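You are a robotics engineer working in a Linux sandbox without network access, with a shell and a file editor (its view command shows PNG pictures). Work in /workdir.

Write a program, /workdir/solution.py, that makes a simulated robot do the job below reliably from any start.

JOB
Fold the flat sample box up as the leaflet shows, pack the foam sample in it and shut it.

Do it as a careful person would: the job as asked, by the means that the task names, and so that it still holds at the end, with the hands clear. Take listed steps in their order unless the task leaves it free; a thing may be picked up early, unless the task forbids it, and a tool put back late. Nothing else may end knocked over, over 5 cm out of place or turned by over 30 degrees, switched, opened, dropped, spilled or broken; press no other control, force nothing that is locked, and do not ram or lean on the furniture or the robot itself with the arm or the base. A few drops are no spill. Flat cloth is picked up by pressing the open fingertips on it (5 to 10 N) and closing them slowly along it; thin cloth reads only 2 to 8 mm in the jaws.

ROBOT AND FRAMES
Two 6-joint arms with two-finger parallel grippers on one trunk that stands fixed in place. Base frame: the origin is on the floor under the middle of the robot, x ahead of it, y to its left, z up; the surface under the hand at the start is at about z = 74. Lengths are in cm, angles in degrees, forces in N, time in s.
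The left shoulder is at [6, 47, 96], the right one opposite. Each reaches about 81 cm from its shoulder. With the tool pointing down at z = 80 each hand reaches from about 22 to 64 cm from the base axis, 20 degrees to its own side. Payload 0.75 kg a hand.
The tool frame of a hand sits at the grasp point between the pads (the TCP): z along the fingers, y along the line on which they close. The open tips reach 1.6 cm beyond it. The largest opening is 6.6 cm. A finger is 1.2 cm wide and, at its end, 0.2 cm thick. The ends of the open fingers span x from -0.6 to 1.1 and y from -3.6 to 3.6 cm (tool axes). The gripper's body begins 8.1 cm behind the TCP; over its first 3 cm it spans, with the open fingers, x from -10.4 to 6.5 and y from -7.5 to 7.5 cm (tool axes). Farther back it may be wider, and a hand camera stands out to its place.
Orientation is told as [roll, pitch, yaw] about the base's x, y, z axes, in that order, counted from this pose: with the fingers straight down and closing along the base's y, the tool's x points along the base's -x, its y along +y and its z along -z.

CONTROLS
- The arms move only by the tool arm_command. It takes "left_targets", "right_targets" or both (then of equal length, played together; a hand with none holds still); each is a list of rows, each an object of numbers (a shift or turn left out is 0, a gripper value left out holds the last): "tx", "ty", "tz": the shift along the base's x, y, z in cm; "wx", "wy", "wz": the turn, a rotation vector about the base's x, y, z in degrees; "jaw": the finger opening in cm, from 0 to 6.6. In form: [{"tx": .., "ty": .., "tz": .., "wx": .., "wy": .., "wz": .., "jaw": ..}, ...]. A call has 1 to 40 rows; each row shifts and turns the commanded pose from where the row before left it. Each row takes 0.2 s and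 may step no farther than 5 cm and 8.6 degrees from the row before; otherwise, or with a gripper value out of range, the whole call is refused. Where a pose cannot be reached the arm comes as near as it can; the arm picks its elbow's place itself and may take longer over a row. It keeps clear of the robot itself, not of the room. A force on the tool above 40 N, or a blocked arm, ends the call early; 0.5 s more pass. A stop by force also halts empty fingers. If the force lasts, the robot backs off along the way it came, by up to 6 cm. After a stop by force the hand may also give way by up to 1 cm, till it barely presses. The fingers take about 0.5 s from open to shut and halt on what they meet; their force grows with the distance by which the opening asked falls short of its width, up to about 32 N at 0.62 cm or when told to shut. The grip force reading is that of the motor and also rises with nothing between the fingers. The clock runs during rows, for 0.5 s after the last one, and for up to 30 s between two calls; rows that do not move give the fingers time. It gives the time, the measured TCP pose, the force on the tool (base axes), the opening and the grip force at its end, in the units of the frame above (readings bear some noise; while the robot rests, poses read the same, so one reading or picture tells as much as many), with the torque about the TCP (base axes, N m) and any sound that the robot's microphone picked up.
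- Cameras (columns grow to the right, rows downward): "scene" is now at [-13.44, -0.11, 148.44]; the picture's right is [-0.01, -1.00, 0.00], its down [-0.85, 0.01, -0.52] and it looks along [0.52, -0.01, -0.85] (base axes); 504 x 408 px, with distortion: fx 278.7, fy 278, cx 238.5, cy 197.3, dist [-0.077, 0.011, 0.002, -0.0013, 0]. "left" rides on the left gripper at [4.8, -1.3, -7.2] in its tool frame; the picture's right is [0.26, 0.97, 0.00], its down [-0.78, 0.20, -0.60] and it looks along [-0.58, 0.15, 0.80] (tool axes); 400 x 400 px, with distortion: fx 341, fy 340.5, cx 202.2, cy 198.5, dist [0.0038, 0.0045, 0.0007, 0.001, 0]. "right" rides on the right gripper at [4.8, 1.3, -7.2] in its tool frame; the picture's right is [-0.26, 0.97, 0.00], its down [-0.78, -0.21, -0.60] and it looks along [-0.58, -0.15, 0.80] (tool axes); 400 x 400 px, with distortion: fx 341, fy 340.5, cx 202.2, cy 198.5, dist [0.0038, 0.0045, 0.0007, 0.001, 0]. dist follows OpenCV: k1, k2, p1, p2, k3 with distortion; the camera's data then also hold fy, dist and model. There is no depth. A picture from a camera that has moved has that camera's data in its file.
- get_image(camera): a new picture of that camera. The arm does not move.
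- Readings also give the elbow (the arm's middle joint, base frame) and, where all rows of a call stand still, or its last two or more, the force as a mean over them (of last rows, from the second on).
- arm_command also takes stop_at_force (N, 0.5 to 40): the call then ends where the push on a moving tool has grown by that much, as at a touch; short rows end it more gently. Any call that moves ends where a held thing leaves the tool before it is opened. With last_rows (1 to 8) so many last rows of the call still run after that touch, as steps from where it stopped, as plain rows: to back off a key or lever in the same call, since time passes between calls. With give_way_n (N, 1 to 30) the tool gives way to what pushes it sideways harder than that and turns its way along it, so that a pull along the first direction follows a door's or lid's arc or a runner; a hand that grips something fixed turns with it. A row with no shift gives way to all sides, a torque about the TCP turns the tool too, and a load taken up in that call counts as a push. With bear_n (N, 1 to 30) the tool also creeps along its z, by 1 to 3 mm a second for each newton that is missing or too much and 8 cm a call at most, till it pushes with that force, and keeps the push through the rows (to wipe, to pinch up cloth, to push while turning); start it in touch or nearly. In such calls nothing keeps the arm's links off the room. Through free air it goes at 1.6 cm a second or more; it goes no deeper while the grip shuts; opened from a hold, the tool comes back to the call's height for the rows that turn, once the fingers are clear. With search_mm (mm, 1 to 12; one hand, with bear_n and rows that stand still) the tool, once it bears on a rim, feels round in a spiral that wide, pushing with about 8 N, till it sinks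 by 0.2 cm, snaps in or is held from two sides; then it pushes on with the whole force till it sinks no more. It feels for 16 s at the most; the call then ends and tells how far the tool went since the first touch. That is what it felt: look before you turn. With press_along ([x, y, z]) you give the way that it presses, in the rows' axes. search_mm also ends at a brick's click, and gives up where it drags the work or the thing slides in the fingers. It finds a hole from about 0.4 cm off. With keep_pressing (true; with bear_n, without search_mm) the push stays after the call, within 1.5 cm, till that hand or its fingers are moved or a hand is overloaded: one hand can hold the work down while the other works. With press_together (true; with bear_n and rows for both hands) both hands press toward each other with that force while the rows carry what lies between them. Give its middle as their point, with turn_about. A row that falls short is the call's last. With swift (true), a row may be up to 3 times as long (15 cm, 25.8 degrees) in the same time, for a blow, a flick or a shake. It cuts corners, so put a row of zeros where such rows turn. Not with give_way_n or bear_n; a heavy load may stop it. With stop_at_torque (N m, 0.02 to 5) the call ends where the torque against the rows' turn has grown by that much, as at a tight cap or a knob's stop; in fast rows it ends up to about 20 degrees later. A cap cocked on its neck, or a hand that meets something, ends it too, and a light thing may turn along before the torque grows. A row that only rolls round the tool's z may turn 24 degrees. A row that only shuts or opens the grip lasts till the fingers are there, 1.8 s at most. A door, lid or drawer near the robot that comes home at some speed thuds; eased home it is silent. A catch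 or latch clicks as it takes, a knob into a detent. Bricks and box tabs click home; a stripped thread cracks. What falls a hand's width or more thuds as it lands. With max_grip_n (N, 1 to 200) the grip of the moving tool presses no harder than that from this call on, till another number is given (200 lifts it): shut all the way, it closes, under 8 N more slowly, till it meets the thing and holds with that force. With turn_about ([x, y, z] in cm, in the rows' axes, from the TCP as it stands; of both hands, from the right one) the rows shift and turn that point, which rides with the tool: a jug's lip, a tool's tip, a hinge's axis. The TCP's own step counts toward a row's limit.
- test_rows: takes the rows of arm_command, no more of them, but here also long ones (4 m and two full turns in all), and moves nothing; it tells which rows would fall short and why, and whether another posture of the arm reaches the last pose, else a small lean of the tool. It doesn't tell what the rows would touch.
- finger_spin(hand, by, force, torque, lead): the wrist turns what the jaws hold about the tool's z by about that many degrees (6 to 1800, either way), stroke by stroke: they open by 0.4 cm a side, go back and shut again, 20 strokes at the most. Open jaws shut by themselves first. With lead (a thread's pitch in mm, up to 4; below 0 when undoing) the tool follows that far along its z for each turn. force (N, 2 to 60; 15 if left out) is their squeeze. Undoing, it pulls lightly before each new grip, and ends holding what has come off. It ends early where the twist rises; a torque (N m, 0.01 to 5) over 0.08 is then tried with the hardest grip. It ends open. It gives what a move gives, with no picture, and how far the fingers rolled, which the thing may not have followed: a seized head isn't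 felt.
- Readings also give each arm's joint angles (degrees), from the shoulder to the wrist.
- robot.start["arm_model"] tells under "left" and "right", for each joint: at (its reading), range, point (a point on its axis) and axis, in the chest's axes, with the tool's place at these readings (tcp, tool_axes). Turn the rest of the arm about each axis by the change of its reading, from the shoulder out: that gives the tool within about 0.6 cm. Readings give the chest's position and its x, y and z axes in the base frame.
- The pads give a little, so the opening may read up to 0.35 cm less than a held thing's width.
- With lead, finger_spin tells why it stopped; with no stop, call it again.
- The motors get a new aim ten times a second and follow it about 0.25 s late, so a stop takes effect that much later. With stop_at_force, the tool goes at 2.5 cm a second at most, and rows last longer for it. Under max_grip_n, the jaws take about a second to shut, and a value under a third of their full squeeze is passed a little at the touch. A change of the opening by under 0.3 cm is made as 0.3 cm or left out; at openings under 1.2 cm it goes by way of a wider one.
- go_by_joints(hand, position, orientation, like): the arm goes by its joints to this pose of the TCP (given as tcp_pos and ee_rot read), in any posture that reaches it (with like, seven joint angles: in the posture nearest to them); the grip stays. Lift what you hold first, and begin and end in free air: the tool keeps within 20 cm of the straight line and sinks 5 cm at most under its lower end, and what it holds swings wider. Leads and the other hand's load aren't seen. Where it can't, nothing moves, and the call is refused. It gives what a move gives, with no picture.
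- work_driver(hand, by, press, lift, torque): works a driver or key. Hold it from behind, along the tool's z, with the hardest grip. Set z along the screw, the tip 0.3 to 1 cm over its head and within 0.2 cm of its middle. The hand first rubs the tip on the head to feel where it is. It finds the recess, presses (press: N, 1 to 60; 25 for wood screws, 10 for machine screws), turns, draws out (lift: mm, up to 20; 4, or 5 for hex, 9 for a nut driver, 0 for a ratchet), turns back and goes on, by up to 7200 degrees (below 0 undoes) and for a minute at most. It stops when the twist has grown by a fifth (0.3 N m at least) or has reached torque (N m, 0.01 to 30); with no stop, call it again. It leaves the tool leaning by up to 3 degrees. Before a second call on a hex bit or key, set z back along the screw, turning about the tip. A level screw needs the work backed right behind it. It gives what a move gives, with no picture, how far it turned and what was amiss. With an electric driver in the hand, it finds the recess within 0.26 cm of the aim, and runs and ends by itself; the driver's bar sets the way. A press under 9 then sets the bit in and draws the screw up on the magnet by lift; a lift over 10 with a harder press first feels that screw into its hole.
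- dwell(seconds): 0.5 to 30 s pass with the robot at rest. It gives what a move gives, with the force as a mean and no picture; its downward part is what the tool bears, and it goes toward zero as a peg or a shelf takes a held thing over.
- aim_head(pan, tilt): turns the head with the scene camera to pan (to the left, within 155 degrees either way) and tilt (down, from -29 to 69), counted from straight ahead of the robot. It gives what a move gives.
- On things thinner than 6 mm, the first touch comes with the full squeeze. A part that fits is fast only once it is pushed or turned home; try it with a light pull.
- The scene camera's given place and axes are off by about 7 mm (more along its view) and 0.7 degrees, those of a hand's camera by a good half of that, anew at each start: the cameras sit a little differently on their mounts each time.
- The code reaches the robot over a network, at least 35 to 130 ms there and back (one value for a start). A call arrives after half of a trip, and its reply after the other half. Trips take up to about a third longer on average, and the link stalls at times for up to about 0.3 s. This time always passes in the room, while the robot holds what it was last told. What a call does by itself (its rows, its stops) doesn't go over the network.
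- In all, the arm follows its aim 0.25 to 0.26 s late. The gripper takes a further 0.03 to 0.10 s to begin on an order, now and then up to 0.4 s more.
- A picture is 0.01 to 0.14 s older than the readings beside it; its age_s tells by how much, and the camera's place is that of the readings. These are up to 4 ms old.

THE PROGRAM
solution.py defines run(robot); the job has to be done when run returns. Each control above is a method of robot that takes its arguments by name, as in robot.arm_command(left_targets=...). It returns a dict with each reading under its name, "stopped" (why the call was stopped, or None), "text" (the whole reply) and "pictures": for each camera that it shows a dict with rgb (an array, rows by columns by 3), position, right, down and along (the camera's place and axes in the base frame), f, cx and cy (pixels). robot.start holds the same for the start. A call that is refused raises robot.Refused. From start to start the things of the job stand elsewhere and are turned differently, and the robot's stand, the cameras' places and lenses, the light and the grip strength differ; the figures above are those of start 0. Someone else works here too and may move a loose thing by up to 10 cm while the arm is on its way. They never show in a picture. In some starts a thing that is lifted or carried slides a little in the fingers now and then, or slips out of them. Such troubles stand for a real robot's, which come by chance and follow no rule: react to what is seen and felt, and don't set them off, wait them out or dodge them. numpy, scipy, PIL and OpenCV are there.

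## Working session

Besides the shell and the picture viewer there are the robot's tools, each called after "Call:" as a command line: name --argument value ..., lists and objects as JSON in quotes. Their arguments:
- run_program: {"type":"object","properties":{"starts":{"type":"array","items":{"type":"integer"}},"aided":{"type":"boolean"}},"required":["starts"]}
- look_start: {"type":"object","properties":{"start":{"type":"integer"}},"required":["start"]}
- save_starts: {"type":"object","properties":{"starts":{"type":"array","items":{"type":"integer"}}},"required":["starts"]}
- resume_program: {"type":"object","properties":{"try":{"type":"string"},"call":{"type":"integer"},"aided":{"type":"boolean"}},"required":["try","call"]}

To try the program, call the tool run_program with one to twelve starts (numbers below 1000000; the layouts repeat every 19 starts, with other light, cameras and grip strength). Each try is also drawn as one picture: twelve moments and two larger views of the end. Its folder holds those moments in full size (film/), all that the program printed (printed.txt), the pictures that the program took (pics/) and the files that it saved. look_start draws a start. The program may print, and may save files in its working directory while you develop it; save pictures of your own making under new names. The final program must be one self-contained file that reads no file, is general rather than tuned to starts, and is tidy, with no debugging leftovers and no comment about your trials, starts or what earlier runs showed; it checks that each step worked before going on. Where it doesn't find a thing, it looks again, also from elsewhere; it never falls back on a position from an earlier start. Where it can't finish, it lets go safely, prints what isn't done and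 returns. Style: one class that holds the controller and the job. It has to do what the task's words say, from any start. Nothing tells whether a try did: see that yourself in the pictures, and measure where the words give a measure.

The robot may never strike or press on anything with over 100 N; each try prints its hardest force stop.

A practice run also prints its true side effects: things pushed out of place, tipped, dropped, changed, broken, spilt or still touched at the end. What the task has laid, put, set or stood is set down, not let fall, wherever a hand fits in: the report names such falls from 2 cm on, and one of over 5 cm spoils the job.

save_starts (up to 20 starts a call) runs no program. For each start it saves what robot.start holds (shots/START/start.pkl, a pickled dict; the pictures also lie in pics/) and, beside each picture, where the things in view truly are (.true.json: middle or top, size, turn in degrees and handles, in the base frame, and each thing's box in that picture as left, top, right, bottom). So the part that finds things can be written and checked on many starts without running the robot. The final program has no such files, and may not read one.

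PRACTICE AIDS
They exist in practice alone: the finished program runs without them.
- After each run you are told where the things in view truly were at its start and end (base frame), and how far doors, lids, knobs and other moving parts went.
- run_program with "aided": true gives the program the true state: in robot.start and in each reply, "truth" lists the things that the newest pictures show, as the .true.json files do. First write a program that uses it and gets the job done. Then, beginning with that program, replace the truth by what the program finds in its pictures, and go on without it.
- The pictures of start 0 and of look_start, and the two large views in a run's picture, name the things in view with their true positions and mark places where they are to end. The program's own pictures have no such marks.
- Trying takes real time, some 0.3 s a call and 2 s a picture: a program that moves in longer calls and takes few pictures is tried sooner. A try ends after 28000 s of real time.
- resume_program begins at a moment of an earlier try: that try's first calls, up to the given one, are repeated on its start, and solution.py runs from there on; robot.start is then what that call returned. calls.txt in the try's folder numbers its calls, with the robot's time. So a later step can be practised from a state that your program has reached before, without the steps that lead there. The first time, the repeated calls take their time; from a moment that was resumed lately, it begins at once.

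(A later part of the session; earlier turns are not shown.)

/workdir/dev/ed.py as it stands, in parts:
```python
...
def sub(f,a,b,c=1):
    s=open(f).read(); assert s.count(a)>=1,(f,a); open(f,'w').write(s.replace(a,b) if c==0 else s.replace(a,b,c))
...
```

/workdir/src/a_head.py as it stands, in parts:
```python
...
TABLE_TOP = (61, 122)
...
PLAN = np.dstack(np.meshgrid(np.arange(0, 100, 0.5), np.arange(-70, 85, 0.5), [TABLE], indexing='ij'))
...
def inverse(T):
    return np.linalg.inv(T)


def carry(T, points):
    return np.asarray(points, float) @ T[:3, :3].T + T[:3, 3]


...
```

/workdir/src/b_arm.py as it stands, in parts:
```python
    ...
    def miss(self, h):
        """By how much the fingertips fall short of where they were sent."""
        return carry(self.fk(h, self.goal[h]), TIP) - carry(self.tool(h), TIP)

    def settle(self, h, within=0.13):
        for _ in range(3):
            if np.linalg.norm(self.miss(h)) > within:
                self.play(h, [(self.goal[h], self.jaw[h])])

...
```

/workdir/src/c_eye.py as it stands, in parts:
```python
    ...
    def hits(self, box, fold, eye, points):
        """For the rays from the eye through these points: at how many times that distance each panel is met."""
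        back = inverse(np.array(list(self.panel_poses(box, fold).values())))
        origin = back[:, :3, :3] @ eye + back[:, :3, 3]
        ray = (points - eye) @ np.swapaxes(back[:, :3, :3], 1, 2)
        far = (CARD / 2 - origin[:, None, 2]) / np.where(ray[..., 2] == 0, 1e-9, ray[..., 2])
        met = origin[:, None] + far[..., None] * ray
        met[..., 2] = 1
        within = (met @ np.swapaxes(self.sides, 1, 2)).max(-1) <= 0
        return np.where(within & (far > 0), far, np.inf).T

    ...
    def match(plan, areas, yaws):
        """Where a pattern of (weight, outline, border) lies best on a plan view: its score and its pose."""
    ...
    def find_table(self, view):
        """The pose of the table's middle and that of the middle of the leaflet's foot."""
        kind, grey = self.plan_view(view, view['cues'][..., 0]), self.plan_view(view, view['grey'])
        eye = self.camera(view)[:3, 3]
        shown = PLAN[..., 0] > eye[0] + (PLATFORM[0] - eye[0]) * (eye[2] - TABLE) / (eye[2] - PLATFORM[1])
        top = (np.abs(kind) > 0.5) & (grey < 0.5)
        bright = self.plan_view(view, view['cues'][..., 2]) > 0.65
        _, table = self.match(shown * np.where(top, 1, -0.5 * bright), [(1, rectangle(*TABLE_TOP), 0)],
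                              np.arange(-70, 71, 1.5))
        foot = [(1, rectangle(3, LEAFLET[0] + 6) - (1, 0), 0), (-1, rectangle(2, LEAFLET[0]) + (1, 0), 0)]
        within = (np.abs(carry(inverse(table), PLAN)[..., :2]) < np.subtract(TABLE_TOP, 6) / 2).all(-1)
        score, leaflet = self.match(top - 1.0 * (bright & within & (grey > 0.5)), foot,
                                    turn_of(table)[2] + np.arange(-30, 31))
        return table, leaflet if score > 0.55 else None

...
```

```bash
cd /workdir && cat dev/ed.py dev/pl.sh mk.sh && cat > /tmp/e10.py <<'EOF'
exec(open('/workdir/dev/ed.py').read())
sub(B, """    def settle(self, h, within=0.13):
        for _ in range(3):
            if np.linalg.norm(self.miss(h)) > within:""", """    def settle(self, h):
        for _ in range(3):
            if np.linalg.norm(self.miss(h)) > 0.13:""")
sub(C, """        within = (met @ np.swapaxes(self.sides, 1, 2)).max(-1) <= 0
        return np.where(within & (far > 0), far, np.inf).T""", """        inside = (met @ np.swapaxes(self.sides, 1, 2)).max(-1) <= 0
        return np.where(inside & (far > 0), far, np.inf).T""")
sub(C, """        within = (np.abs(carry(inverse(table), PLAN)[..., :2]) < np.subtract(TABLE_TOP, 6) / 2).all(-1)
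        score, leaflet = self.match(top - 1.0 * (bright & within & (grey > 0.5)), foot,""", """        inside = (np.abs(carry(inverse(table), PLAN)[..., :2]) < np.subtract(TABLE_TOP, 6) / 2).all(-1)
        score, leaflet = self.match(top - 1.0 * (bright & inside & (grey > 0.5)), foot,""")
EOF
grep -n "settle(" src/*.py dev/harness.py; python3 /tmp/e10.py; grep -n "within =" src/*.py; python3 -m pyflakes src/a_head.py 2>/dev/null | head -3
```

```text
import re
A,B,C,D,E=['/workdir/src/'+n+'.py' for n in ('a_head','b_arm','c_eye','d_hand','e_job')]
def sub(f,a,b,c=1):
    s=open(f).read(); assert s.count(a)>=1,(f,a); open(f,'w').write(s.replace(a,b) if c==0 else s.replace(a,b,c))
def func(f,name,new):
    s=open(f).read()
    m=re.search(r'\n(    @staticmethod\n)?    def '+name+r'\(.*?(?=\n\n    (def |@|# -----)|\n\n\n|\n?\Z)',s,re.S); assert m,name
    open(f,'w').write(s[:m.start()]+('\n'+new.strip('\n') if new else '')+s[m.end()+(0 if new else 1):])
#!/bin/bash
cd /workdir; a=(); b=(); i=0; for n in ${@:-$(seq 0 18)}; do if ((i++%2)); then a+=($n); else b+=($n); fi; done
python3 dev/plan.py ${a[@]} > /tmp/o1.txt 2>&1 &  python3 dev/plan.py ${b[@]} > /tmp/o2.txt 2>&1; wait
cat /tmp/o2.txt /tmp/o1.txt | sed 's/  */ /g; s/\[ /[/g; s/ \]/]/g; s/\. / /g; s/\.\]/]/g' | cut -c1-200 > /tmp/o.txt
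awk '/^[0-9]/{printf "%s\n%s:",(NR>1?" drags " d " foams " f:""),$1; d=0;f=0; next} /drag to/{d++} /^ foam/{f++} /STUCK|!!|rows|Error/{printf "%s",$0} END{print " drags " d " foams " f}' /tmp/o.txt
#!/bin/bash
# mk.sh [checkpoint paths under runs, without .pkl, comma separated] [experiment]
cd /workdir; R=""
if [ -n "$1" ] && [ "$1" != "-" ]; then for c in ${1//,/ }; do R="$R'$(ls /workdir/runs/$c.pkl)',"; done; fi
(cat src/[a-y]_*.py; echo "RESUME=[$R]"; cat dev/harness.py; if [ -n "$2" ]; then cat dev/$2.py; fi) > solution.py
python3 -m py_compile solution.py
src/b_arm.py:168:    def settle(self, h, within=0.13):
src/d_hand.py:253:        self.settle(h)
src/d_hand.py:264:        self.settle(h)
src/d_hand.py:291:            self.settle(h)
src/d_hand.py:315:        self.settle(h)
src/d_hand.py:553:        self.settle(h)
src/d_hand.py:566:        self.settle(h)
src/e_job.py:187:            self.settle('right')
src/e_job.py:227:            self.settle('left')
src/e_job.py:304:            self.settle('left')
src/e_job.py:324:        self.settle('left')
```

```bash
cd /workdir && cat dev/harness.py | head -120; time dev/pl.sh 0 3 5 8 12 14
```

```text
import pickle, time, traceback
np.set_printoptions(precision=1,suppress=True,linewidth=200)
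STEPS=['get_ready','raise_sides','fold_ears','fold_front','prepare_lid','pack_foam','shut_lid']
STOP=None; TRIES=4
class Halt(Exception): pass
def short(k): return ''.join(w[0] for w in k.split()) if ' ' in k else k
class Tap:
    def __init__(s,r,own): s.r=r; s.own=own; s.start=r.start; s.Refused=r.Refused
    def __getattr__(s,n):
        def f(**k):
            o=getattr(s.r,n)(**k); s.own.got(o,n); return o
        return f
class Dev(BoxPacker):
    def __init__(s,robot):
        s.n=0; s.T={}; s.log=[]; s.out=open('out.txt','w'); s.clock=0; s.txt=open('texts.txt','w'); s.fresh=set(); s.stage=0; s.tries={}; s.trace=[]
        s.got(robot.start,'start'); s.n=0
        super().__init__(Tap(robot,s))
        if robot.start.get('clock',0)>1:
            c=min((pickle.load(open(f,'rb')) for f in RESUME),key=lambda c:abs(c['clock']-robot.start['clock'])+np.abs(c['reading']['left_tcp_pos']-np.array(robot.start['left_tcp_pos'])).sum())
            s.__dict__.update(c); s.tries={}
    def got(s,o,n):
        print(s.n+1,n,o.get('text','').split('truth')[0][:1500],file=s.txt,flush=True)
        s.n+=1; s.clock=o.get('clock',s.clock)
        for t in o.get('truth',[]): s.T[t['name'].replace('flat sample box ','')]=t
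        s.fresh={t['name'].replace('flat sample box ','') for t in o.get('truth',[])}
        if o.get('stopped'): s.p(f' #{s.n} STOPPED',o['stopped'][:150])
        for l in re.findall('heard: (.*)',o.get('text','')): s.p(f' #{s.n} heard',l)
    def p(s,*a): print(*a,file=s.out,flush=True)
    def note(s,reading,moved=None,went=0):
        super().note(reading,moved,went)
        if moved and s.box is not None:
            import inspect
            s.trace.append(s.line_for('<'.join([f.function+':'+str(f.lineno) for f in inspect.stack(0)[1:9] if f.function not in('play','move','go','f','run','main')][:2]),moved))
    def snap(s,c):
        v=super().snap(c)
        s.log.append(dict(view={k:x for k,x in v.items() if k not in('cues','grey','blue')},n=s.n,eye=s.camera(v),truth=(s.true_box(),s.true_fold(),s.true_foam()) if s.T else None,box=s.box,fold=dict(s.fold),foam=s.foam,fresh=s.fresh,mount=s.mount[c].copy(),q=dict(s.q),offset=dict(s.offset)))
        return v
    def mark(s,name):
        d={k:v for k,v in s.__dict__.items() if k not in('robot','out','log','txt','trace')}
        d['sightings']=[({k:x for k,x in v.items() if k not in('cues','grey','blue','rgb')},*r) for v,*r in s.sightings]
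        pickle.dump(d,open(f'ck_{name}.pkl','wb')); s.p(f'== {name} call {s.n} t={s.clock:.0f} cpu={time.process_time():.0f}')
    TN={'front':'front wall','top':'wall top','inner':'inner wall','back':'back wall','lid':'lid','flap':'lid flap'}
    for e,f in (('far','right'),('near','left')):
        TN.update({f'{e} side':f'{f} side',f'{e} front ear':f'{f} front ear',f'{e} back ear':f'{f} back ear',f'{e} wing':f'{f} lid wing'})
    def true_fold(s): return {n:float(s.T[s.TN[n]]['now']) if n in s.TN and s.TN[n] in s.T else 0.0 for n in NAMES}
    def true_foam(s):
        f=s.T.get('foam sample'); return f and level((*f['centre'][:2],f['yaw']))
    def true_box(s):
        ref={'front wall':(0,-9.05),'back wall':(0,8.85),'left side':(-9.62,-.115),'right side':(9.62,-.115)}
        k=[n for n in ref if n in s.T and n in s.fresh]
        if len(k)<2: return None
        A=np.array([ref[n] for n in k])@[1,1j]; P=np.array([s.T[n]['pivot'][:2] for n in k])@[1,1j]
        z=((P-P.mean())*np.conj(A-A.mean())).sum(); z/=abs(z); c=P.mean()-z*A.mean()
        return pose((c.real,c.imag,TABLE),(0,0,np.degrees(np.angle(z))))
    def line_for(s,tag,*hands):
        b=s.true_box(); t=s.T.get('flat sample box',{})
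        return ' '.join(map(str,[f'#{s.n} {tag}',*[f"{h[0]}:{carry(inverse(s.box)@s.tool(h),TIP)} miss{s.miss(h)} j{s.reading[h+'_opening']}" for h in hands],
            '' if b is None else place_of(b),*(['tilt',t.get('tilt')] if t.get('tilt') else []),
            ' '.join(f"{short(k)}={v:.0f}" for k,v in s.true_fold().items() if abs(v)>.7 and s.TN.get(k) in s.fresh)]))
    def brief(s,tag,*hands): s.p(s.line_for(tag,*hands))
    def track(s,views,free):
        r=super().track(views,free); l=s.log[-len(views)]; tr=l['truth']; l['fit']=(s.box,dict(s.fold)); l['free']=free
        s.p(f' #{s.n} look {r[0]}/{r[1]}',place_of(s.box),*([f'err{place_of(s.box)-place_of(tr[0])}'] if tr and tr[0] is not None else []),
            *[f'{short(k)}={s.fold[k]:.0f}'+(f'({tr[1][k]:.0f})' if tr and s.TN.get(k) in l['fresh'] else '') for k in NAMES if k in free or tr and s.TN.get(k) in l['fresh'] and abs(tr[1][k]-s.fold[k])>8])
        return r
    def take_stock(s,*a,**k):
        super().take_stock(*a,**k); t=s.true_foam()
        if s.foam is None or t is not None and np.linalg.norm((s.foam-t)[:2,3])>1: s.p('  foam',None if s.foam is None else place_of(s.foam),'true',None if t is None else place_of(t))
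    def calibrate(s):
        f=super().calibrate(); s.cal=f.cost; return f
    def let_go(s):
        s.p('  LET GO',*traceback.format_exc().strip().split('\n')[-1:]); super().let_go()
    def arrange(s,*a,**k):
        t=time.process_time(); r=super().arrange(*a,**k); s.p(' arranged',r,f'{time.process_time()-t:.0f}s'); return r
    def drag(s,place,*a,**k): s.p(' drag to',place); return super().drag(place,*a,**k)
    def carry_foam(s,targets,*a,**k):
        s.p(' carry foam',place_of(s.foam)); super().carry_foam(targets,*a,**k); s.p('  to',s.foam is not None and place_of(s.foam))
def wrap(i,name):
    def f(s):
        if i<s.stage: return
        if name==STOP: s.mark(name); raise Halt
        s.stage=i; k=s.tries[name]=s.tries.get(name,0)+1
        if k>TRIES: s.mark(name+str(k)); raise Halt
        s.mark(name+('' if k==1 else str(k))); getattr(BoxPacker,name)(s)
        if i==0: s.p(' sightings',[sum(x[0]['name']==h for x in s.sightings) for h in HANDS],f'cost {s.cal:.0f}',*s.offset.values(),'table',place_of(s.table),'leaflet',s.leaflet is not None and place_of(s.leaflet))
        s.stage=i+1
    setattr(Dev,name,f)
for i,name in enumerate(STEPS): wrap(i,name)
def main(d): d.run()
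def run(robot):
    d=Dev(robot)
    try: main(d)
    except Halt: pass
    except Exception: d.p(traceback.format_exc()); print('EXC')
    finally:
        pickle.dump(d.log,open('log.pkl','wb')); open('trace.txt','w').write('\n'.join(d.trace)); d.p('end',d.n,d.clock,f'cpu={time.process_time():.0f}')
        if d.T: d.brief('final')

0: rows 2657 drags 5 foams 2
5: rows 3392 drags 10 foams 4
12: rows 3094 drags 8 foams 2
3: rows 3443 drags 11 foams 4
8: rows 3044 drags 8 foams 2
14: rows 2655 drags 6 foams 2
real	0m46.964s
user	1m24.512s
sys	0m0.324s
```

```bash
cd /workdir && cat src/*.py > solution.py && python3 -m py_compile solution.py && wc -l solution.py && awk 'length>120' solution.py | wc -l && cp solution.py /tmp/final_v1.py && cp -r src /tmp/src_v1
```

```text
1962 solution.py
0
```

Call:
run_program --starts '[212,213,214,215,216,217,218,209,200,202,203,206]'

```text
start 212: the program ran to its end; ended at 1246 s after 570 calls; force stops 0; side effects: none; picture: runs/087_start212/film.png
truly, at the start (base frame, cm): flat sample box middle [32.1, 6.4, 74.1], turned 14.0 degrees; foam sample middle [33.4, -19.2, 75.7], turned -160.0 degrees; flat sample box inside top [32.1, 6.5, 74.2], turned 14.0 degrees; flat sample box back wall middle [29.4, 17.6, 74.1], turned to -0.0 degrees (shut 90.0, open 0.0); flat sample box inner wall middle [36.1, -10.3, 74.1], turned to -0.0 degrees (shut 90.0, open 0.0); flat sample box wall top middle [35.5, -7.6, 74.1], turned to -0.0 degrees (shut 90.0, open 0.0); flat sample box right back ear middle [41.2, 20.4, 74.1], turned to 0.0 degrees (shut 90.0, open 0.0); flat sample box front wall middle [34.8, -4.9, 74.1], turned to -0.0 degrees (shut 90.0, open 0.0); flat sample box left front ear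 middle [23.0, -7.8, 74.1], turned to -0.0 degrees (shut 90.0, open 0.0); flat sample box right side middle [44.0, 9.2, 74.1], turned to 0.0 degrees (shut 90.0, open 0.0); flat sample box lid middle [26.7, 28.5, 74.1], turned to 0.0 degrees (shut 90.0, open 0.0); flat sample box left side middle [20.2, 3.5, 74.1], turned to 0.0 degrees (shut 90.0, open 0.0); flat sample box right lid wing middle [37.6, 31.5, 74.1], turned to 0.0 degrees (shut 90.0, open 0.0); leaflet for the sample box middle [59.8, 8.3, 87.3], turned -92.0 degrees; flat sample box right front ear middle [46.7, -2.1, 74.1], turned to -0.0 degrees (shut 90.0, open 0.0); flat sample box lid flap middle [24.2, 39.0, 74.1], turned to 0.0 degrees (shut 90.0, open 0.0)
truly, at the end (base frame, cm): flat sample box middle [36.8, 0.8, 74.1], turned 5.0 degrees; flat sample box wall top middle [37.6, -7.9, 79.3], turned to 94.7 degrees (shut 90.0, open 0.0); flat sample box back wall middle [35.9, 9.8, 76.7], turned to 87.8 degrees (shut 90.0, open 0.0); flat sample box right back ear middle [42.8, 10.1, 76.7], turned to 89.5 degrees (shut 90.0, open 0.0); flat sample box inner wall middle [37.6, -7.7, 76.7], turned to 84.5 degrees (shut 90.0, open 0.0); flat sample box lid flap middle [37.5, -7.3, 76.5], turned to 85.7 degrees (shut 90.0, open 0.0)
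truly, parts that move: flat sample box back wall turns from 90 (shut) to 0 (open) degrees: -0 at the start, -7 to 90.5 on the way, 87.8 at the end; flat sample box inner wall turns from 90 (shut) to 0 (open) degrees: -0 at the start, -0 to 106.9 on the way, 84.5 at the end; flat sample box wall top turns from 90 (shut) to 0 (open) degrees: -0 at the start, -0 to 102.7 on the way, 94.7 at the end; flat sample box right back ear turns from 90 (shut) to 0 (open) degrees: 0 at the start, -9.2 to 155 on the way, 89.5 at the end; flat sample box front wall turns from 90 (shut) to 0 (open) degrees: -0 at the start, -0 to 90.5 on the way, 89.5 at the end; flat sample box left front ear turns from 90 (shut) to 0 (open) degrees: -0 at the start, -28.3 to 155.5 on the way, 89.6 at the end; flat sample box right side turns from 90 (shut) to 0 (open) degrees: 0 at the start, 0 to 142.2 on the way, 89.7 at the end; flat sample box lid turns from 90 (shut) to 0 (open) degrees: 0 at the start, -5 to 94.2 on the way, 94.1 at the end
The box is folded, packed and shut.

start 213: the program ran to its end; ended at 939 s after 405 calls; force stops 0; side effects: none; picture: runs/087_start213/film.png
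truly, at the start (base frame, cm): flat sample box middle [36.2, 4.1, 74.1], turned 10.0 degrees; foam sample middle [36.8, -24.4, 75.7], turned 47.0 degrees; flat sample box inside top [36.1, 4.3, 74.2], turned 10.0 degrees; flat sample box inner wall middle [39.2, -12.8, 74.1], turned to -0.0 degrees (shut 90.0, open 0.0); flat sample box wall top middle [38.7, -10.0, 74.1], turned to -0.0 degrees (shut 90.0, open 0.0); flat sample box front wall middle [38.2, -7.2, 74.1], turned to -0.0 degrees (shut 90.0, open 0.0); flat sample box left back ear middle [22.2, 13.3, 74.1], turned to 0.0 degrees (shut 90.0, open 0.0); flat sample box left side middle [24.2, 2.0, 74.1], turned to 0.0 degrees (shut 90.0, open 0.0); flat sample box back wall middle [34.1, 15.5, 74.1], turned to -0.0 degrees (shut 90.0, open 0.0); flat sample box left front ear middle [26.3, -9.5, 74.1], turned to -0.0 degrees (shut 90.0, open 0.0); flat sample box left lid wing middle [20.9, 24.9, 74.1], turned to 0.0 degrees (shut 90.0, open 0.0); flat sample box right front ear middle [50.2, -5.2, 74.1], turned to -0.0 degrees (shut 90.0, open 0.0); flat sample box lid middle [32.1, 26.6, 74.1], turned to 0.0 degrees (shut 90.0, open 0.0); flat sample box right back ear middle [46.1, 17.6, 74.1], turned to 0.0 degrees (shut 90.0, open 0.0); flat sample box right side middle [48.2, 6.3, 74.1], turned to 0.0 degrees (shut 90.0, open 0.0); flat sample box right lid wing middle [43.2, 28.9, 74.1], turned to 0.0 degrees (shut 90.0, open 0.0)
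truly, at the end (base frame, cm): flat sample box middle [36.0, 2.0, 74.1], turned 4.0 degrees; flat sample box back wall middle [35.3, 11.1, 76.7], turned to 87.8 degrees (shut 90.0, open 0.0); flat sample box right back ear middle [42.2, 11.2, 76.7], turned to 89.5 degrees (shut 90.0, open 0.0); flat sample box wall top middle [36.6, -6.7, 79.3], turned to 93.6 degrees (shut 90.0, open 0.0); flat sample box inner wall middle [36.6, -6.4, 76.7], turned to 85.6 degrees (shut 90.0, open 0.0); flat sample box lid flap middle [36.5, -6.1, 76.5], turned to 85.7 degrees (shut 90.0, open 0.0)
truly, parts that move: flat sample box inner wall turns from 90 (shut) to 0 (open) degrees: -0 at the start, -0 to 106.4 on the way, 85.6 at the end; flat sample box wall top turns from 90 (shut) to 0 (open) degrees: -0 at the start, -0 to 101.5 on the way, 93.6 at the end; flat sample box front wall turns from 90 (shut) to 0 (open) degrees: -0 at the start, -0 to 90.6 on the way, 89.5 at the end; flat sample box left back ear turns from 90 (shut) to 0 (open) degrees: 0 at the start, -8.9 to 157.4 on the way, 89.3 at the end; flat sample box left side turns from 90 (shut) to 0 (open) degrees: 0 at the start, 0 to 142.1 on the way, 89.5 at the end; flat sample box back wall turns from 90 (shut) to 0 (open) degrees: -0 at the start, -8.2 to 90.5 on the way, 87.8 at the end; flat sample box left front ear turns from 90 (shut) to 0 (open) degrees: -0 at the start, -8.9 to 154.8 on the way, 89.6 at the end; flat sample box left lid wing turns from 90 (shut) to 0 (open) degrees: 0 at the start, 0 to 157.8 on the way, 91.7 at the end
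The box is folded, packed and shut.

start 214: the program ran to its end; ended at 1190 s after 521 calls; force stops 0; side effects: none; picture: runs/087_start214/film.png
truly, at the start (base frame, cm): flat sample box middle [32.0, 28.4, 74.1], turned -6.0 degrees; foam sample middle [38.2, -4.1, 75.7], turned 107.0 degrees; flat sample box inside top [32.0, 28.6, 74.2], turned -6.0 degrees; flat sample box inner wall middle [30.3, 11.3, 74.1], turned to -0.0 degrees (shut 90.0, open 0.0); flat sample box wall top middle [30.6, 14.1, 74.1], turned to -0.0 degrees (shut 90.0, open 0.0); flat sample box front wall middle [30.9, 16.9, 74.1], turned to -0.0 degrees (shut 90.0, open 0.0); flat sample box lid middle [34.3, 51.1, 74.1], turned to 0.0 degrees (shut 90.0, open 0.0); flat sample box back wall middle [33.2, 40.0, 74.1], turned to -0.0 degrees (shut 90.0, open 0.0); flat sample box right front ear middle [43.0, 15.6, 74.1], turned to -0.0 degrees (shut 90.0, open 0.0); flat sample box left lid wing middle [23.1, 52.6, 74.1], turned to 0.0 degrees (shut 90.0, open 0.0); flat sample box right lid wing middle [45.6, 50.4, 74.1], turned to 0.0 degrees (shut 90.0, open 0.0); flat sample box left back ear middle [21.1, 41.1, 74.1], turned to 0.0 degrees (shut 90.0, open 0.0); flat sample box right back ear middle [45.3, 38.7, 74.1], turned to 0.0 degrees (shut 90.0, open 0.0); flat sample box lid flap middle [35.4, 61.8, 74.1], turned to 0.0 degrees (shut 90.0, open 0.0); flat sample box left side middle [19.9, 29.7, 74.1], turned to 0.0 degrees (shut 90.0, open 0.0); flat sample box right side middle [44.2, 27.2, 74.1], turned to 0.0 degrees (shut 90.0, open 0.0)
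truly, at the end (base frame, cm): flat sample box middle [36.1, 0.6, 74.1], turned 3.0 degrees; foam sample middle [35.7, 0.8, 75.9], turned -177.0 degrees; flat sample box inside top [36.1, 0.7, 74.2], turned 3.0 degrees; leaflet for the sample box middle [61.3, 31.2, 87.3], turned -95.0 degrees; yellow t-shirt middle [25.9, -68.9, 77.5], its own corners (two of the hem, then the upper outer ends) [[17.9, -68.4, 74.2], [25.6, -66.5, 74.1], [27.7, -78.9, 74.1], [19.9, -61.7, 74.3]], the middle of its top edge [35.2, -74.1, 74.2], 18% lying open; flat sample box wall top middle [36.6, -8.2, 79.3], turned to 94.5 degrees (shut 90.0, open 0.0); flat sample box back wall middle [35.6, 9.6, 76.7], turned to 87.8 degrees (shut 90.0, open 0.0); flat sample box left back ear middle [28.8, 8.9, 76.7], turned to 89.5 degrees (shut 90.0, open 0.0); flat sample box front wall middle [36.6, -8.4, 76.7], turned to 89.5 degrees (shut 90.0, open 0.0); flat sample box inner wall middle [36.6, -7.9, 76.7], turned to 84.7 degrees (shut 90.0, open 0.0); flat sample box right back ear middle [42.4, 9.7, 76.7], turned to 89.5 degrees (shut 90.0, open 0.0); flat sample box right front ear middle [43.2, -7.8, 76.7], turned to 89.6 degrees (shut 90.0, open 0.0)
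truly, parts that move: flat sample box inner wall turns from 90 (shut) to 0 (open) degrees: -0 at the start, -0 to 107.2 on the way, 84.7 at the end; flat sample box wall top turns from 90 (shut) to 0 (open) degrees: -0 at the start, -0 to 102.9 on the way, 94.5 at the end; flat sample box front wall turns from 90 (shut) to 0 (open) degrees: -0 at the start, -0.1 to 90.5 on the way, 89.5 at the end; flat sample box lid turns from 90 (shut) to 0 (open) degrees: 0 at the start, -4.9 to 94.4 on the way, 94.2 at the end; flat sample box back wall turns from 90 (shut) to 0 (open) degrees: -0 at the start, -7 to 90.5 on the way, 87.8 at the end; flat sample box right front ear turns from 90 (shut) to 0 (open) degrees: -0 at the start, -15.8 to 155.2 on the way, 89.6 at the end; flat sample box left lid wing turns from 90 (shut) to 0 (open) degrees: 0 at the start, -3.8 to 152.2 on the way, 88.9 at the end; flat sample box right lid wing turns from 90 (shut) to 0 (open) degrees: 0 at the start, -1.2 to 155.3 on the way, 90.5 at the end
The box is folded, packed and shut.

start 215: the program ran to its end; ended at 1147 s after 508 calls; force stops 0; side effects: none; picture: runs/087_start215/film.png
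truly, at the start (base frame, cm): flat sample box middle [27.3, 14.5, 74.1], turned 10.0 degrees; foam sample middle [35.4, -12.2, 75.7], turned -176.0 degrees; flat sample box inside top [27.3, 14.7, 74.2], turned 10.0 degrees; flat sample box inner wall middle [30.2, -2.4, 74.1], turned to -0.0 degrees (shut 90.0, open 0.0); flat sample box wall top middle [29.8, 0.3, 74.1], turned to -0.0 degrees (shut 90.0, open 0.0); leaflet for the sample box middle [60.1, 24.4, 87.3], turned -94.0 degrees; flat sample box front wall middle [29.3, 3.1, 74.1], turned to -0.0 degrees (shut 90.0, open 0.0); flat sample box right front ear middle [41.3, 5.1, 74.1], turned to -0.0 degrees (shut 90.0, open 0.0); flat sample box right lid wing middle [34.5, 39.3, 74.1], turned to 0.0 degrees (shut 90.0, open 0.0); flat sample box right back ear middle [37.3, 27.9, 74.1], turned to 0.0 degrees (shut 90.0, open 0.0); flat sample box right side middle [39.3, 16.6, 74.1], turned to 0.0 degrees (shut 90.0, open 0.0); flat sample box lid middle [23.4, 37.0, 74.1], turned to 0.0 degrees (shut 90.0, open 0.0); flat sample box back wall middle [25.3, 25.9, 74.1], turned to -0.0 degrees (shut 90.0, open 0.0); flat sample box lid flap middle [21.6, 47.6, 74.1], turned to 0.0 degrees (shut 90.0, open 0.0)
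truly, at the end (base frame, cm): flat sample box middle [35.6, 0.0, 74.1], turned 4.0 degrees; flat sample box inside top [35.6, 0.1, 74.2], turned 4.0 degrees; leaflet for the sample box middle [60.1, 24.4, 87.3], turned -94.0 degrees; flat sample box wall top middle [36.3, -8.8, 79.3], turned to 95.0 degrees (shut 90.0, open 0.0); flat sample box front wall middle [36.3, -9.0, 76.7], turned to 89.5 degrees (shut 90.0, open 0.0); flat sample box inner wall middle [36.2, -8.5, 76.7], turned to 84.2 degrees (shut 90.0, open 0.0); flat sample box back wall middle [35.0, 9.0, 76.7], turned to 87.8 degrees (shut 90.0, open 0.0); flat sample box right front ear middle [42.9, -8.3, 76.7], turned to 89.6 degrees (shut 90.0, open 0.0); yellow t-shirt middle [25.9, -73.9, 77.5], its own corners (two of the hem, then the upper outer ends) [[17.9, -73.4, 74.2], [25.6, -71.5, 74.1], [27.7, -83.9, 74.1], [19.9, -66.7, 74.3]], the middle of its top edge [35.2, -79.1, 74.2], 18% lying open
truly, parts that move: flat sample box inner wall turns from 90 (shut) to 0 (open) degrees: -0 at the start, -0 to 106.8 on the way, 84.2 at the end; flat sample box wall top turns from 90 (shut) to 0 (open) degrees: -0 at the start, -0 to 99.5 on the way, 95 at the end; flat sample box front wall turns from 90 (shut) to 0 (open) degrees: -0 at the start, -0.1 to 90.5 on the way, 89.5 at the end; flat sample box right front ear turns from 90 (shut) to 0 (open) degrees: -0 at the start, -17.3 to 154.9 on the way, 89.6 at the end; flat sample box right lid wing turns from 90 (shut) to 0 (open) degrees: 0 at the start, -1 to 154.2 on the way, 90.3 at the end; flat sample box right back ear turns from 90 (shut) to 0 (open) degrees: 0 at the start, -17.8 to 154.6 on the way, 89.2 at the end; flat sample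 box right side turns from 90 (shut) to 0 (open) degrees: 0 at the start, 0 to 148.4 on the way, 89.7 at the end; flat sample box lid turns from 90 (shut) to 0 (open) degrees: 0 at the start, -4.9 to 94.2 on the way, 94.2 at the end
The box is folded, packed and shut.

start 216: the program ran to its end; ended at 998 s after 426 calls; force stops 0; side effects: none; picture: runs/087_start216/film.png
truly, at the start (base frame, cm): flat sample box middle [34.3, 19.0, 74.1], turned 17.0 degrees; foam sample middle [37.7, -7.3, 75.7], turned -173.0 degrees; flat sample box inside top [34.2, 19.1, 74.2], turned 17.0 degrees; flat sample box inner wall middle [39.3, 2.6, 74.1], turned to -0.0 degrees (shut 90.0, open 0.0); flat sample box wall top middle [38.5, 5.2, 74.1], turned to -0.0 degrees (shut 90.0, open 0.0); flat sample box front wall middle [37.7, 7.9, 74.1], turned to -0.0 degrees (shut 90.0, open 0.0); flat sample box left front ear middle [26.0, 4.3, 74.1], turned to -0.0 degrees (shut 90.0, open 0.0); flat sample box right back ear middle [42.5, 33.6, 74.1], turned to 0.0 degrees (shut 90.0, open 0.0); leaflet for the sample box middle [65.1, 32.9, 87.3], turned -83.0 degrees; flat sample box right side middle [45.9, 22.6, 74.1], turned to 0.0 degrees (shut 90.0, open 0.0); flat sample box back wall middle [30.9, 30.1, 74.1], turned to -0.0 degrees (shut 90.0, open 0.0); flat sample box right lid wing middle [38.3, 44.5, 74.1], turned to 0.0 degrees (shut 90.0, open 0.0); flat sample box right front ear middle [49.3, 11.4, 74.1], turned to -0.0 degrees (shut 90.0, open 0.0); flat sample box lid middle [27.6, 40.8, 74.1], turned to 0.0 degrees (shut 90.0, open 0.0); flat sample box left side middle [22.6, 15.4, 74.1], turned to 0.0 degrees (shut 90.0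, open 0.0); flat sample box lid flap middle [24.4, 51.1, 74.1], turned to 0.0 degrees (shut 90.0, open 0.0)
truly, at the end (base frame, cm): flat sample box middle [32.0, 5.6, 74.1], turned -1.0 degrees; flat sample box inside top [32.0, 5.7, 74.2], turned -1.0 degrees; flat sample box back wall middle [32.1, 14.7, 76.7], turned to 87.8 degrees (shut 90.0, open 0.0); flat sample box right back ear middle [38.9, 14.3, 76.7], turned to 89.5 degrees (shut 90.0, open 0.0); yellow t-shirt middle [30.9, -68.9, 77.5], its own corners (two of the hem, then the upper outer ends) [[22.9, -68.4, 74.2], [30.6, -66.5, 74.1], [32.7, -78.9, 74.1], [24.9, -61.7, 74.3]], the middle of its top edge [40.2, -74.1, 74.2], 18% lying open; leaflet for the sample box middle [65.1, 32.9, 87.3], turned -83.0 degrees; flat sample box lid middle [32.0, 6.2, 79.0], turned to 94.2 degrees (shut 90.0, open 0.0); flat sample box left side middle [22.4, 5.8, 76.7], turned to 89.7 degrees (shut 90.0, open 0.0); flat sample box wall top middle [31.8, -3.1, 79.3], turned to 95.4 degrees (shut 90.0, open 0.0); flat sample box right side middle [41.6, 5.5, 76.7], turned to 89.7 degrees (shut 90.0, open 0.0)
truly, parts that move: flat sample box inner wall turns from 90 (shut) to 0 (open) degrees: -0 at the start, -0 to 106.5 on the way, 83.8 at the end; flat sample box wall top turns from 90 (shut) to 0 (open) degrees: -0 at the start, -0 to 102.2 on the way, 95.4 at the end; flat sample box front wall turns from 90 (shut) to 0 (open) degrees: -0 at the start, -0.1 to 90.6 on the way, 89.5 at the end; flat sample box left front ear turns from 90 (shut) to 0 (open) degrees: -0 at the start, -26.2 to 156 on the way, 89.6 at the end; flat sample box right back ear turns from 90 (shut) to 0 (open) degrees: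 0 at the start, -14.1 to 154.9 on the way, 89.5 at the end; flat sample box right side turns from 90 (shut) to 0 (open) degrees: 0 at the start, 0 to 147.2 on the way, 89.7 at the end; flat sample box back wall turns from 90 (shut) to 0 (open) degrees: -0 at the start, -2.7 to 90.5 on the way, 87.8 at the end; flat sample box right lid wing turns from 90 (shut) to 0 (open) degrees: 0 at the start, 0 to 152.3 on the way, 89.3 at the end
The box is folded, packed and shut.

start 217: the program ran to its end; ended at 1283 s after 567 calls; force stops 0; side effects: none; picture: runs/087_start217/film.png
truly, at the start (base frame, cm): flat sample box middle [35.4, 11.3, 74.1], turned 61.0 degrees; foam sample middle [56.3, -8.9, 75.7], turned 170.0 degrees; flat sample box inside top [35.3, 11.3, 74.2], turned 61.0 degrees; flat sample box left front ear middle [39.6, -5.0, 74.1], turned to -0.0 degrees (shut 90.0, open 0.0); flat sample box left side middle [29.4, 0.6, 74.1], turned to 0.0 degrees (shut 90.0, open 0.0); flat sample box front wall middle [45.5, 5.6, 74.1], turned to -0.0 degrees (shut 90.0, open 0.0); flat sample box wall top middle [48.0, 4.3, 74.1], turned to -0.0 degrees (shut 90.0, open 0.0); flat sample box inner wall middle [50.4, 2.9, 74.1], turned to -0.0 degrees (shut 90.0, open 0.0); flat sample box back wall middle [25.3, 16.9, 74.1], turned to -0.0 degrees (shut 90.0, open 0.0); flat sample box right back ear middle [31.3, 27.5, 74.1], turned to 0.0 degrees (shut 90.0, open 0.0); flat sample box right side middle [41.3, 21.9, 74.1], turned to 0.0 degrees (shut 90.0, open 0.0); flat sample box lid middle [15.5, 22.3, 74.1], turned to 0.0 degrees (shut 90.0, open 0.0); flat sample box right lid wing middle [20.7, 32.4, 74.1], turned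 to 0.0 degrees (shut 90.0, open 0.0); flat sample box right front ear middle [51.5, 16.2, 74.1], turned to -0.0 degrees (shut 90.0, open 0.0); leaflet for the sample box middle [61.0, 33.6, 87.3], turned -44.0 degrees
truly, at the end (base frame, cm): flat sample box middle [37.0, 5.7, 74.1], turned 11.0 degrees; flat sample box inside top [37.0, 5.8, 74.2], turned 11.0 degrees; leaflet for the sample box middle [61.0, 33.6, 87.3], turned -44.0 degrees; flat sample box right back ear middle [42.0, 15.6, 76.7], turned to 89.5 degrees (shut 90.0, open 0.0); flat sample box lid middle [36.9, 6.3, 79.0], turned to 94.2 degrees (shut 90.0, open 0.0)
truly, parts that move: flat sample box left front ear turns from 90 (shut) to 0 (open) degrees: -0 at the start, -12.6 to 156.5 on the way, 89.6 at the end; flat sample box left side turns from 90 (shut) to 0 (open) degrees: 0 at the start, 0 to 146.7 on the way, 89.8 at the end; flat sample box front wall turns from 90 (shut) to 0 (open) degrees: -0 at the start, -0.1 to 90.5 on the way, 89.5 at the end; flat sample box wall top turns from 90 (shut) to 0 (open) degrees: -0 at the start, -0 to 102.2 on the way, 94.6 at the end; flat sample box inner wall turns from 90 (shut) to 0 (open) degrees: -0 at the start, -0 to 107.6 on the way, 84.6 at the end; flat sample box back wall turns from 90 (shut) to 0 (open) degrees: -0 at the start, -7.4 to 86.7 on the way, 86.7 at the end; flat sample box right back ear turns from 90 (shut) to 0 (open) degrees: 0 at the start, -31.2 to 154.8 on the way, 89.5 at the end; flat sample box right side turns from 90 (shut) to 0 (open) degrees: 0 at the start, 0 to 150.9 on the way, 89.8 at the end
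The box is folded, packed and shut.

start 218: the program ran to its end; ended at 1044 s after 444 calls; force stops 0; side effects: none; picture: runs/087_start218/film.png
truly, at the start (base frame, cm): flat sample box middle [35.4, 13.5, 74.1], turned 2.0 degrees; foam sample middle [39.8, -20.0, 75.7], turned -135.0 degrees; flat sample box inside top [35.4, 13.6, 74.2], turned 2.0 degrees; flat sample box inner wall middle [36.0, -3.7, 74.1], turned to -0.0 degrees (shut 90.0, open 0.0); flat sample box wall top middle [35.9, -0.9, 74.1], turned to -0.0 degrees (shut 90.0, open 0.0); flat sample box front wall middle [35.8, 1.9, 74.1], turned to -0.0 degrees (shut 90.0, open 0.0); flat sample box left front ear middle [23.6, 1.5, 74.1], turned to -0.0 degrees (shut 90.0, open 0.0); flat sample box left side middle [23.2, 13.1, 74.1], turned to 0.0 degrees (shut 90.0, open 0.0); flat sample box right front ear middle [48.0, 2.3, 74.1], turned to -0.0 degrees (shut 90.0, open 0.0); flat sample box left back ear middle [22.9, 24.6, 74.1], turned to 0.0 degrees (shut 90.0, open 0.0); flat sample box back wall middle [35.0, 25.1, 74.1], turned to -0.0 degrees (shut 90.0, open 0.0); flat sample box right side middle [47.6, 13.9, 74.1], turned to 0.0 degrees (shut 90.0, open 0.0); flat sample box left lid wing middle [23.4, 36.3, 74.1], turned to 0.0 degrees (shut 90.0, open 0.0); flat sample box right back ear middle [47.2, 25.4, 74.1], turned to 0.0 degrees (shut 90.0, open 0.0); flat sample box lid middle [34.7, 36.3, 74.1], turned to 0.0 degrees (shut 90.0, open 0.0)
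truly, at the end (base frame, cm): flat sample box middle [31.6, -7.8, 74.1], turned 0.0 degrees; flat sample box wall top middle [31.5, -16.6, 79.3], turned to 93.7 degrees (shut 90.0, open 0.0); flat sample box front wall middle [31.5, -16.8, 76.7], turned to 89.5 degrees (shut 90.0, open 0.0); flat sample box inner wall middle [31.5, -16.3, 76.7], turned to 85.5 degrees (shut 90.0, open 0.0); flat sample box right front ear middle [38.2, -16.6, 76.7], turned to 89.6 degrees (shut 90.0, open 0.0); flat sample box lid middle [31.6, -7.3, 79.0], turned to 94.2 degrees (shut 90.0, open 0.0); flat sample box left side middle [21.9, -7.7, 76.7], turned to 89.6 degrees (shut 90.0, open 0.0); flat sample box right side middle [41.2, -7.9, 76.7], turned to 89.6 degrees (shut 90.0, open 0.0)
truly, parts that move: flat sample box inner wall turns from 90 (shut) to 0 (open) degrees: -0 at the start, -0 to 106.5 on the way, 85.5 at the end; flat sample box wall top turns from 90 (shut) to 0 (open) degrees: -0 at the start, -0 to 99 on the way, 93.7 at the end; flat sample box front wall turns from 90 (shut) to 0 (open) degrees: -0 at the start, -0 to 90.5 on the way, 89.5 at the end; flat sample box left front ear turns from 90 (shut) to 0 (open) degrees: -0 at the start, -14.2 to 156.6 on the way, 89.6 at the end; flat sample box left side turns from 90 (shut) to 0 (open) degrees: 0 at the start, 0 to 144.7 on the way, 89.6 at the end; flat sample box right front ear turns from 90 (shut) to 0 (open) degrees: -0 at the start, -7 to 155.1 on the way, 89.6 at the end; flat sample box left back ear turns from 90 (shut) to 0 (open) degrees: 0 at the start, -14.2 to 156.1 on the way, 87.9 at the end; flat sample box back wall turns from 90 (shut) to 0 (open) degrees: -0 at the start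, -7.6 to 90.5 on the way, 90.5 at the end
The box is folded, packed and shut.

start 209: the program ran to its end; ended at 1151 s after 510 calls; force stops 0; side effects: none; picture: runs/087_start209/film.png
truly, at the start (base frame, cm): flat sample box middle [31.4, 1.5, 74.1], turned -12.0 degrees; foam sample middle [34.4, -22.8, 75.8], turned 118.0 degrees; flat sample box inside top [31.5, 1.6, 74.2], turned -12.0 degrees; flat sample box back wall middle [33.8, 12.8, 74.1], turned to -0.0 degrees (shut 90.0, open 0.0); flat sample box right front ear middle [41.0, -12.4, 74.1], turned to -0.0 degrees (shut 90.0, open 0.0); flat sample box right back ear middle [45.7, 10.2, 74.1], turned to 0.0 degrees (shut 90.0, open 0.0); flat sample box inner wall middle [27.9, -15.4, 74.1], turned to -0.0 degrees (shut 90.0, open 0.0); flat sample box wall top middle [28.5, -12.6, 74.1], turned to -0.0 degrees (shut 90.0, open 0.0); flat sample box left back ear middle [21.9, 15.2, 74.1], turned to 0.0 degrees (shut 90.0, open 0.0); flat sample box lid middle [36.1, 23.8, 74.1], turned to 0.0 degrees (shut 90.0, open 0.0); flat sample box right side middle [43.4, -1.0, 74.1], turned to 0.0 degrees (shut 90.0, open 0.0); flat sample box front wall middle [29.1, -9.9, 74.1], turned to -0.0 degrees (shut 90.0, open 0.0); flat sample box left side middle [19.5, 4.0, 74.1], turned to 0.0 degrees (shut 90.0, open 0.0); flat sample box right lid wing middle [47.2, 21.8, 74.1], turned to 0.0 degrees (shut 90.0, open 0.0); flat sample box left lid wing middle [25.1, 26.4, 74.1], turned to 0.0 degrees (shut 90.0, open 0.0); leaflet for the sample box middle [61.8, 8.8, 87.3], turned -92.0 degrees
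truly, at the end (base frame, cm): flat sample box middle [37.0, -2.1, 74.1], turned 0.0 degrees; flat sample box wall top middle [37.0, -10.9, 79.3], turned to 96.0 degrees (shut 90.0, open 0.0); flat sample box inner wall middle [37.0, -10.6, 76.7], turned to 83.2 degrees (shut 90.0, open 0.0); flat sample box lid flap middle [37.0, -10.2, 76.6], turned to 86.1 degrees (shut 90.0, open 0.0); flat sample box left back ear middle [30.1, 6.6, 76.7], turned to 89.5 degrees (shut 90.0, open 0.0); flat sample box back wall middle [37.0, 6.9, 76.7], turned to 87.8 degrees (shut 90.0, open 0.0); flat sample box right back ear middle [43.8, 6.6, 76.7], turned to 89.5 degrees (shut 90.0, open 0.0)
truly, parts that move: flat sample box back wall turns from 90 (shut) to 0 (open) degrees: -0 at the start, -7.4 to 90.9 on the way, 87.8 at the end; flat sample box right front ear turns from 90 (shut) to 0 (open) degrees: -0 at the start, -16.7 to 156.3 on the way, 89.6 at the end; flat sample box right back ear turns from 90 (shut) to 0 (open) degrees: 0 at the start, -16.7 to 154.4 on the way, 89.5 at the end; flat sample box inner wall turns from 90 (shut) to 0 (open) degrees: -0 at the start, -0 to 106.3 on the way, 83.2 at the end; flat sample box wall top turns from 90 (shut) to 0 (open) degrees: -0 at the start, -0 to 102.8 on the way, 96 at the end; flat sample box left back ear turns from 90 (shut) to 0 (open) degrees: 0 at the start, -27.5 to 156.6 on the way, 89.5 at the end; flat sample box lid turns from 90 (shut) to 0 (open) degrees: 0 at the start, -5.2 to 93.8 on the way, 93.8 at the end; flat sample box right side turns from 90 (shut) to 0 (open) degrees: 0 at the start, 0 to 145.5 on the way, 89.7 at the end
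The box is folded, packed and shut.

start 200: the program ran to its end; ended at 999 s after 444 calls; force stops 0; side effects: none; picture: runs/087_start200/film.png
truly, at the start (base frame, cm): flat sample box middle [32.6, 22.8, 74.1], turned 12.0 degrees; foam sample middle [39.5, -5.2, 75.7], turned 98.0 degrees; flat sample box inside top [32.6, 22.9, 74.2], turned 12.0 degrees; flat sample box inner wall middle [36.3, 6.0, 74.1], turned to -0.0 degrees (shut 90.0, open 0.0); flat sample box left front ear middle [23.2, 8.8, 74.1], turned to -0.0 degrees (shut 90.0, open 0.0); flat sample box wall top middle [35.7, 8.7, 74.1], turned to -0.0 degrees (shut 90.0, open 0.0); flat sample box front wall middle [35.1, 11.5, 74.1], turned to -0.0 degrees (shut 90.0, open 0.0); flat sample box right back ear middle [42.1, 36.7, 74.1], turned to 0.0 degrees (shut 90.0, open 0.0); flat sample box back wall middle [30.1, 34.1, 74.1], turned to -0.0 degrees (shut 90.0, open 0.0); flat sample box right side middle [44.5, 25.4, 74.1], turned to 0.0 degrees (shut 90.0, open 0.0); flat sample box right lid wing middle [38.7, 47.9, 74.1], turned to 0.0 degrees (shut 90.0, open 0.0); flat sample box left side middle [20.7, 20.2, 74.1], turned to 0.0 degrees (shut 90.0, open 0.0); flat sample box lid middle [27.8, 45.1, 74.1], turned to 0.0 degrees (shut 90.0, open 0.0); flat sample box right front ear middle [47.0, 14.0, 74.1], turned to -0.0 degrees (shut 90.0, open 0.0); leaflet for the sample box middle [67.3, 20.8, 87.3], turned -87.0 degrees; flat sample box lid flap middle [25.4, 55.6, 74.1], turned to 0.0 degrees (shut 90.0, open 0.0)
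truly, at the end (base frame, cm): flat sample box middle [32.8, -0.4, 74.1], turned -1.0 degrees; flat sample box inside top [32.8, -0.3, 74.2], turned -1.0 degrees; yellow t-shirt middle [30.9, -68.9, 77.5], its own corners (two of the hem, then the upper outer ends) [[22.9, -68.4, 74.2], [30.6, -66.5, 74.1], [32.7, -78.9, 74.1], [24.9, -61.7, 74.3]], the middle of its top edge [40.2, -74.1, 74.2], 18% lying open; flat sample box wall top middle [32.6, -9.2, 79.3], turned to 95.8 degrees (shut 90.0, open 0.0); flat sample box back wall middle [32.9, 8.6, 76.7], turned to 87.8 degrees (shut 90.0, open 0.0); flat sample box front wall middle [32.6, -9.4, 76.7], turned to 89.5 degrees (shut 90.0, open 0.0); flat sample box inner wall middle [32.6, -8.9, 76.7], turned to 83.4 degrees (shut 90.0, open 0.0); flat sample box right front ear middle [39.3, -9.3, 76.7], turned to 89.6 degrees (shut 90.0, open 0.0); flat sample box right back ear middle [39.8, 8.2, 76.7], turned to 89.5 degrees (shut 90.0, open 0.0)
truly, parts that move: flat sample box inner wall turns from 90 (shut) to 0 (open) degrees: -0 at the start, -0 to 106.5 on the way, 83.4 at the end; flat sample box left front ear turns from 90 (shut) to 0 (open) degrees: -0 at the start, -23.2 to 155.6 on the way, 88.1 at the end; flat sample box wall top turns from 90 (shut) to 0 (open) degrees: -0 at the start, -0 to 102.8 on the way, 95.8 at the end; flat sample box front wall turns from 90 (shut) to 0 (open) degrees: -0 at the start, -0 to 90.5 on the way, 89.5 at the end; flat sample box right back ear turns from 90 (shut) to 0 (open) degrees: 0 at the start, -11.7 to 155.4 on the way, 89.5 at the end; flat sample box back wall turns from 90 (shut) to 0 (open) degrees: -0 at the start, -7.5 to 91 on the way,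 87.8 at the end; flat sample box right side turns from 90 (shut) to 0 (open) degrees: 0 at the start, 0 to 143.5 on the way, 89.7 at the end; flat sample box right lid wing turns from 90 (shut) to 0 (open) degrees: 0 at the start, 0 to 155 on the way, 90.8 at the end
While raising the sides: the foam is not where it was.
The box is folded, packed and shut.

start 202: the program ran to its end; ended at 1102 s after 478 calls; force stops 0; side effects: none; picture: runs/087_start202/film.png
truly, at the start (base frame, cm): flat sample box middle [29.6, 12.5, 74.1], turned -10.0 degrees; foam sample middle [33.2, -11.8, 75.8], turned -87.0 degrees; flat sample box inside top [29.6, 12.6, 74.2], turned -10.0 degrees; flat sample box back wall middle [31.6, 23.9, 74.1], turned to -0.0 degrees (shut 90.0, open 0.0); flat sample box right back ear middle [43.6, 21.7, 74.1], turned to 0.0 degrees (shut 90.0, open 0.0); flat sample box right side middle [41.6, 10.4, 74.1], turned to 0.0 degrees (shut 90.0, open 0.0); flat sample box lid middle [33.6, 34.9, 74.1], turned to 0.0 degrees (shut 90.0, open 0.0); leaflet for the sample box middle [60.9, 13.1, 87.3], turned -88.0 degrees; flat sample box right lid wing middle [44.8, 33.3, 74.1], turned to 0.0 degrees (shut 90.0, open 0.0); flat sample box inner wall middle [26.6, -4.4, 74.1], turned to -0.0 degrees (shut 90.0, open 0.0); flat sample box wall top middle [27.1, -1.7, 74.1], turned to -0.0 degrees (shut 90.0, open 0.0); flat sample box front wall middle [27.6, 1.1, 74.1], turned to -0.0 degrees (shut 90.0, open 0.0); flat sample box right front ear middle [39.5, -1.1, 74.1], turned to -0.0 degrees (shut 90.0, open 0.0); flat sample box left lid wing middle [22.5, 37.3, 74.1], turned to 0.0 degrees (shut 90.0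, open 0.0); flat sample box lid flap middle [35.5, 45.6, 74.1], turned to 0.0 degrees (shut 90.0, open 0.0)
truly, at the end (base frame, cm): flat sample box middle [35.5, 1.2, 74.1], turned 5.0 degrees; foam sample middle [36.0, 1.6, 75.9], turned -175.0 degrees; flat sample box inside top [35.5, 1.4, 74.2], turned 5.0 degrees; flat sample box back wall middle [34.7, 10.3, 76.7], turned to 87.9 degrees (shut 90.0, open 0.0); flat sample box wall top middle [36.2, -7.5, 79.3], turned to 91.3 degrees (shut 90.0, open 0.0); flat sample box right back ear middle [41.6, 10.5, 76.7], turned to 89.6 degrees (shut 90.0, open 0.0); flat sample box left front ear middle [29.5, -8.0, 76.7], turned to 89.6 degrees (shut 90.0, open 0.0); flat sample box front wall middle [36.2, -7.7, 76.7], turned to 89.5 degrees (shut 90.0, open 0.0); yellow t-shirt middle [25.9, -73.9, 77.5], its own corners (two of the hem, then the upper outer ends) [[17.9, -73.4, 74.2], [25.6, -71.5, 74.1], [27.7, -83.9, 74.1], [19.9, -66.7, 74.3]], the middle of its top edge [35.2, -79.1, 74.2], 18% lying open; flat sample box inner wall middle [36.2, -7.2, 76.7], turned to 87.9 degrees (shut 90.0, open 0.0)
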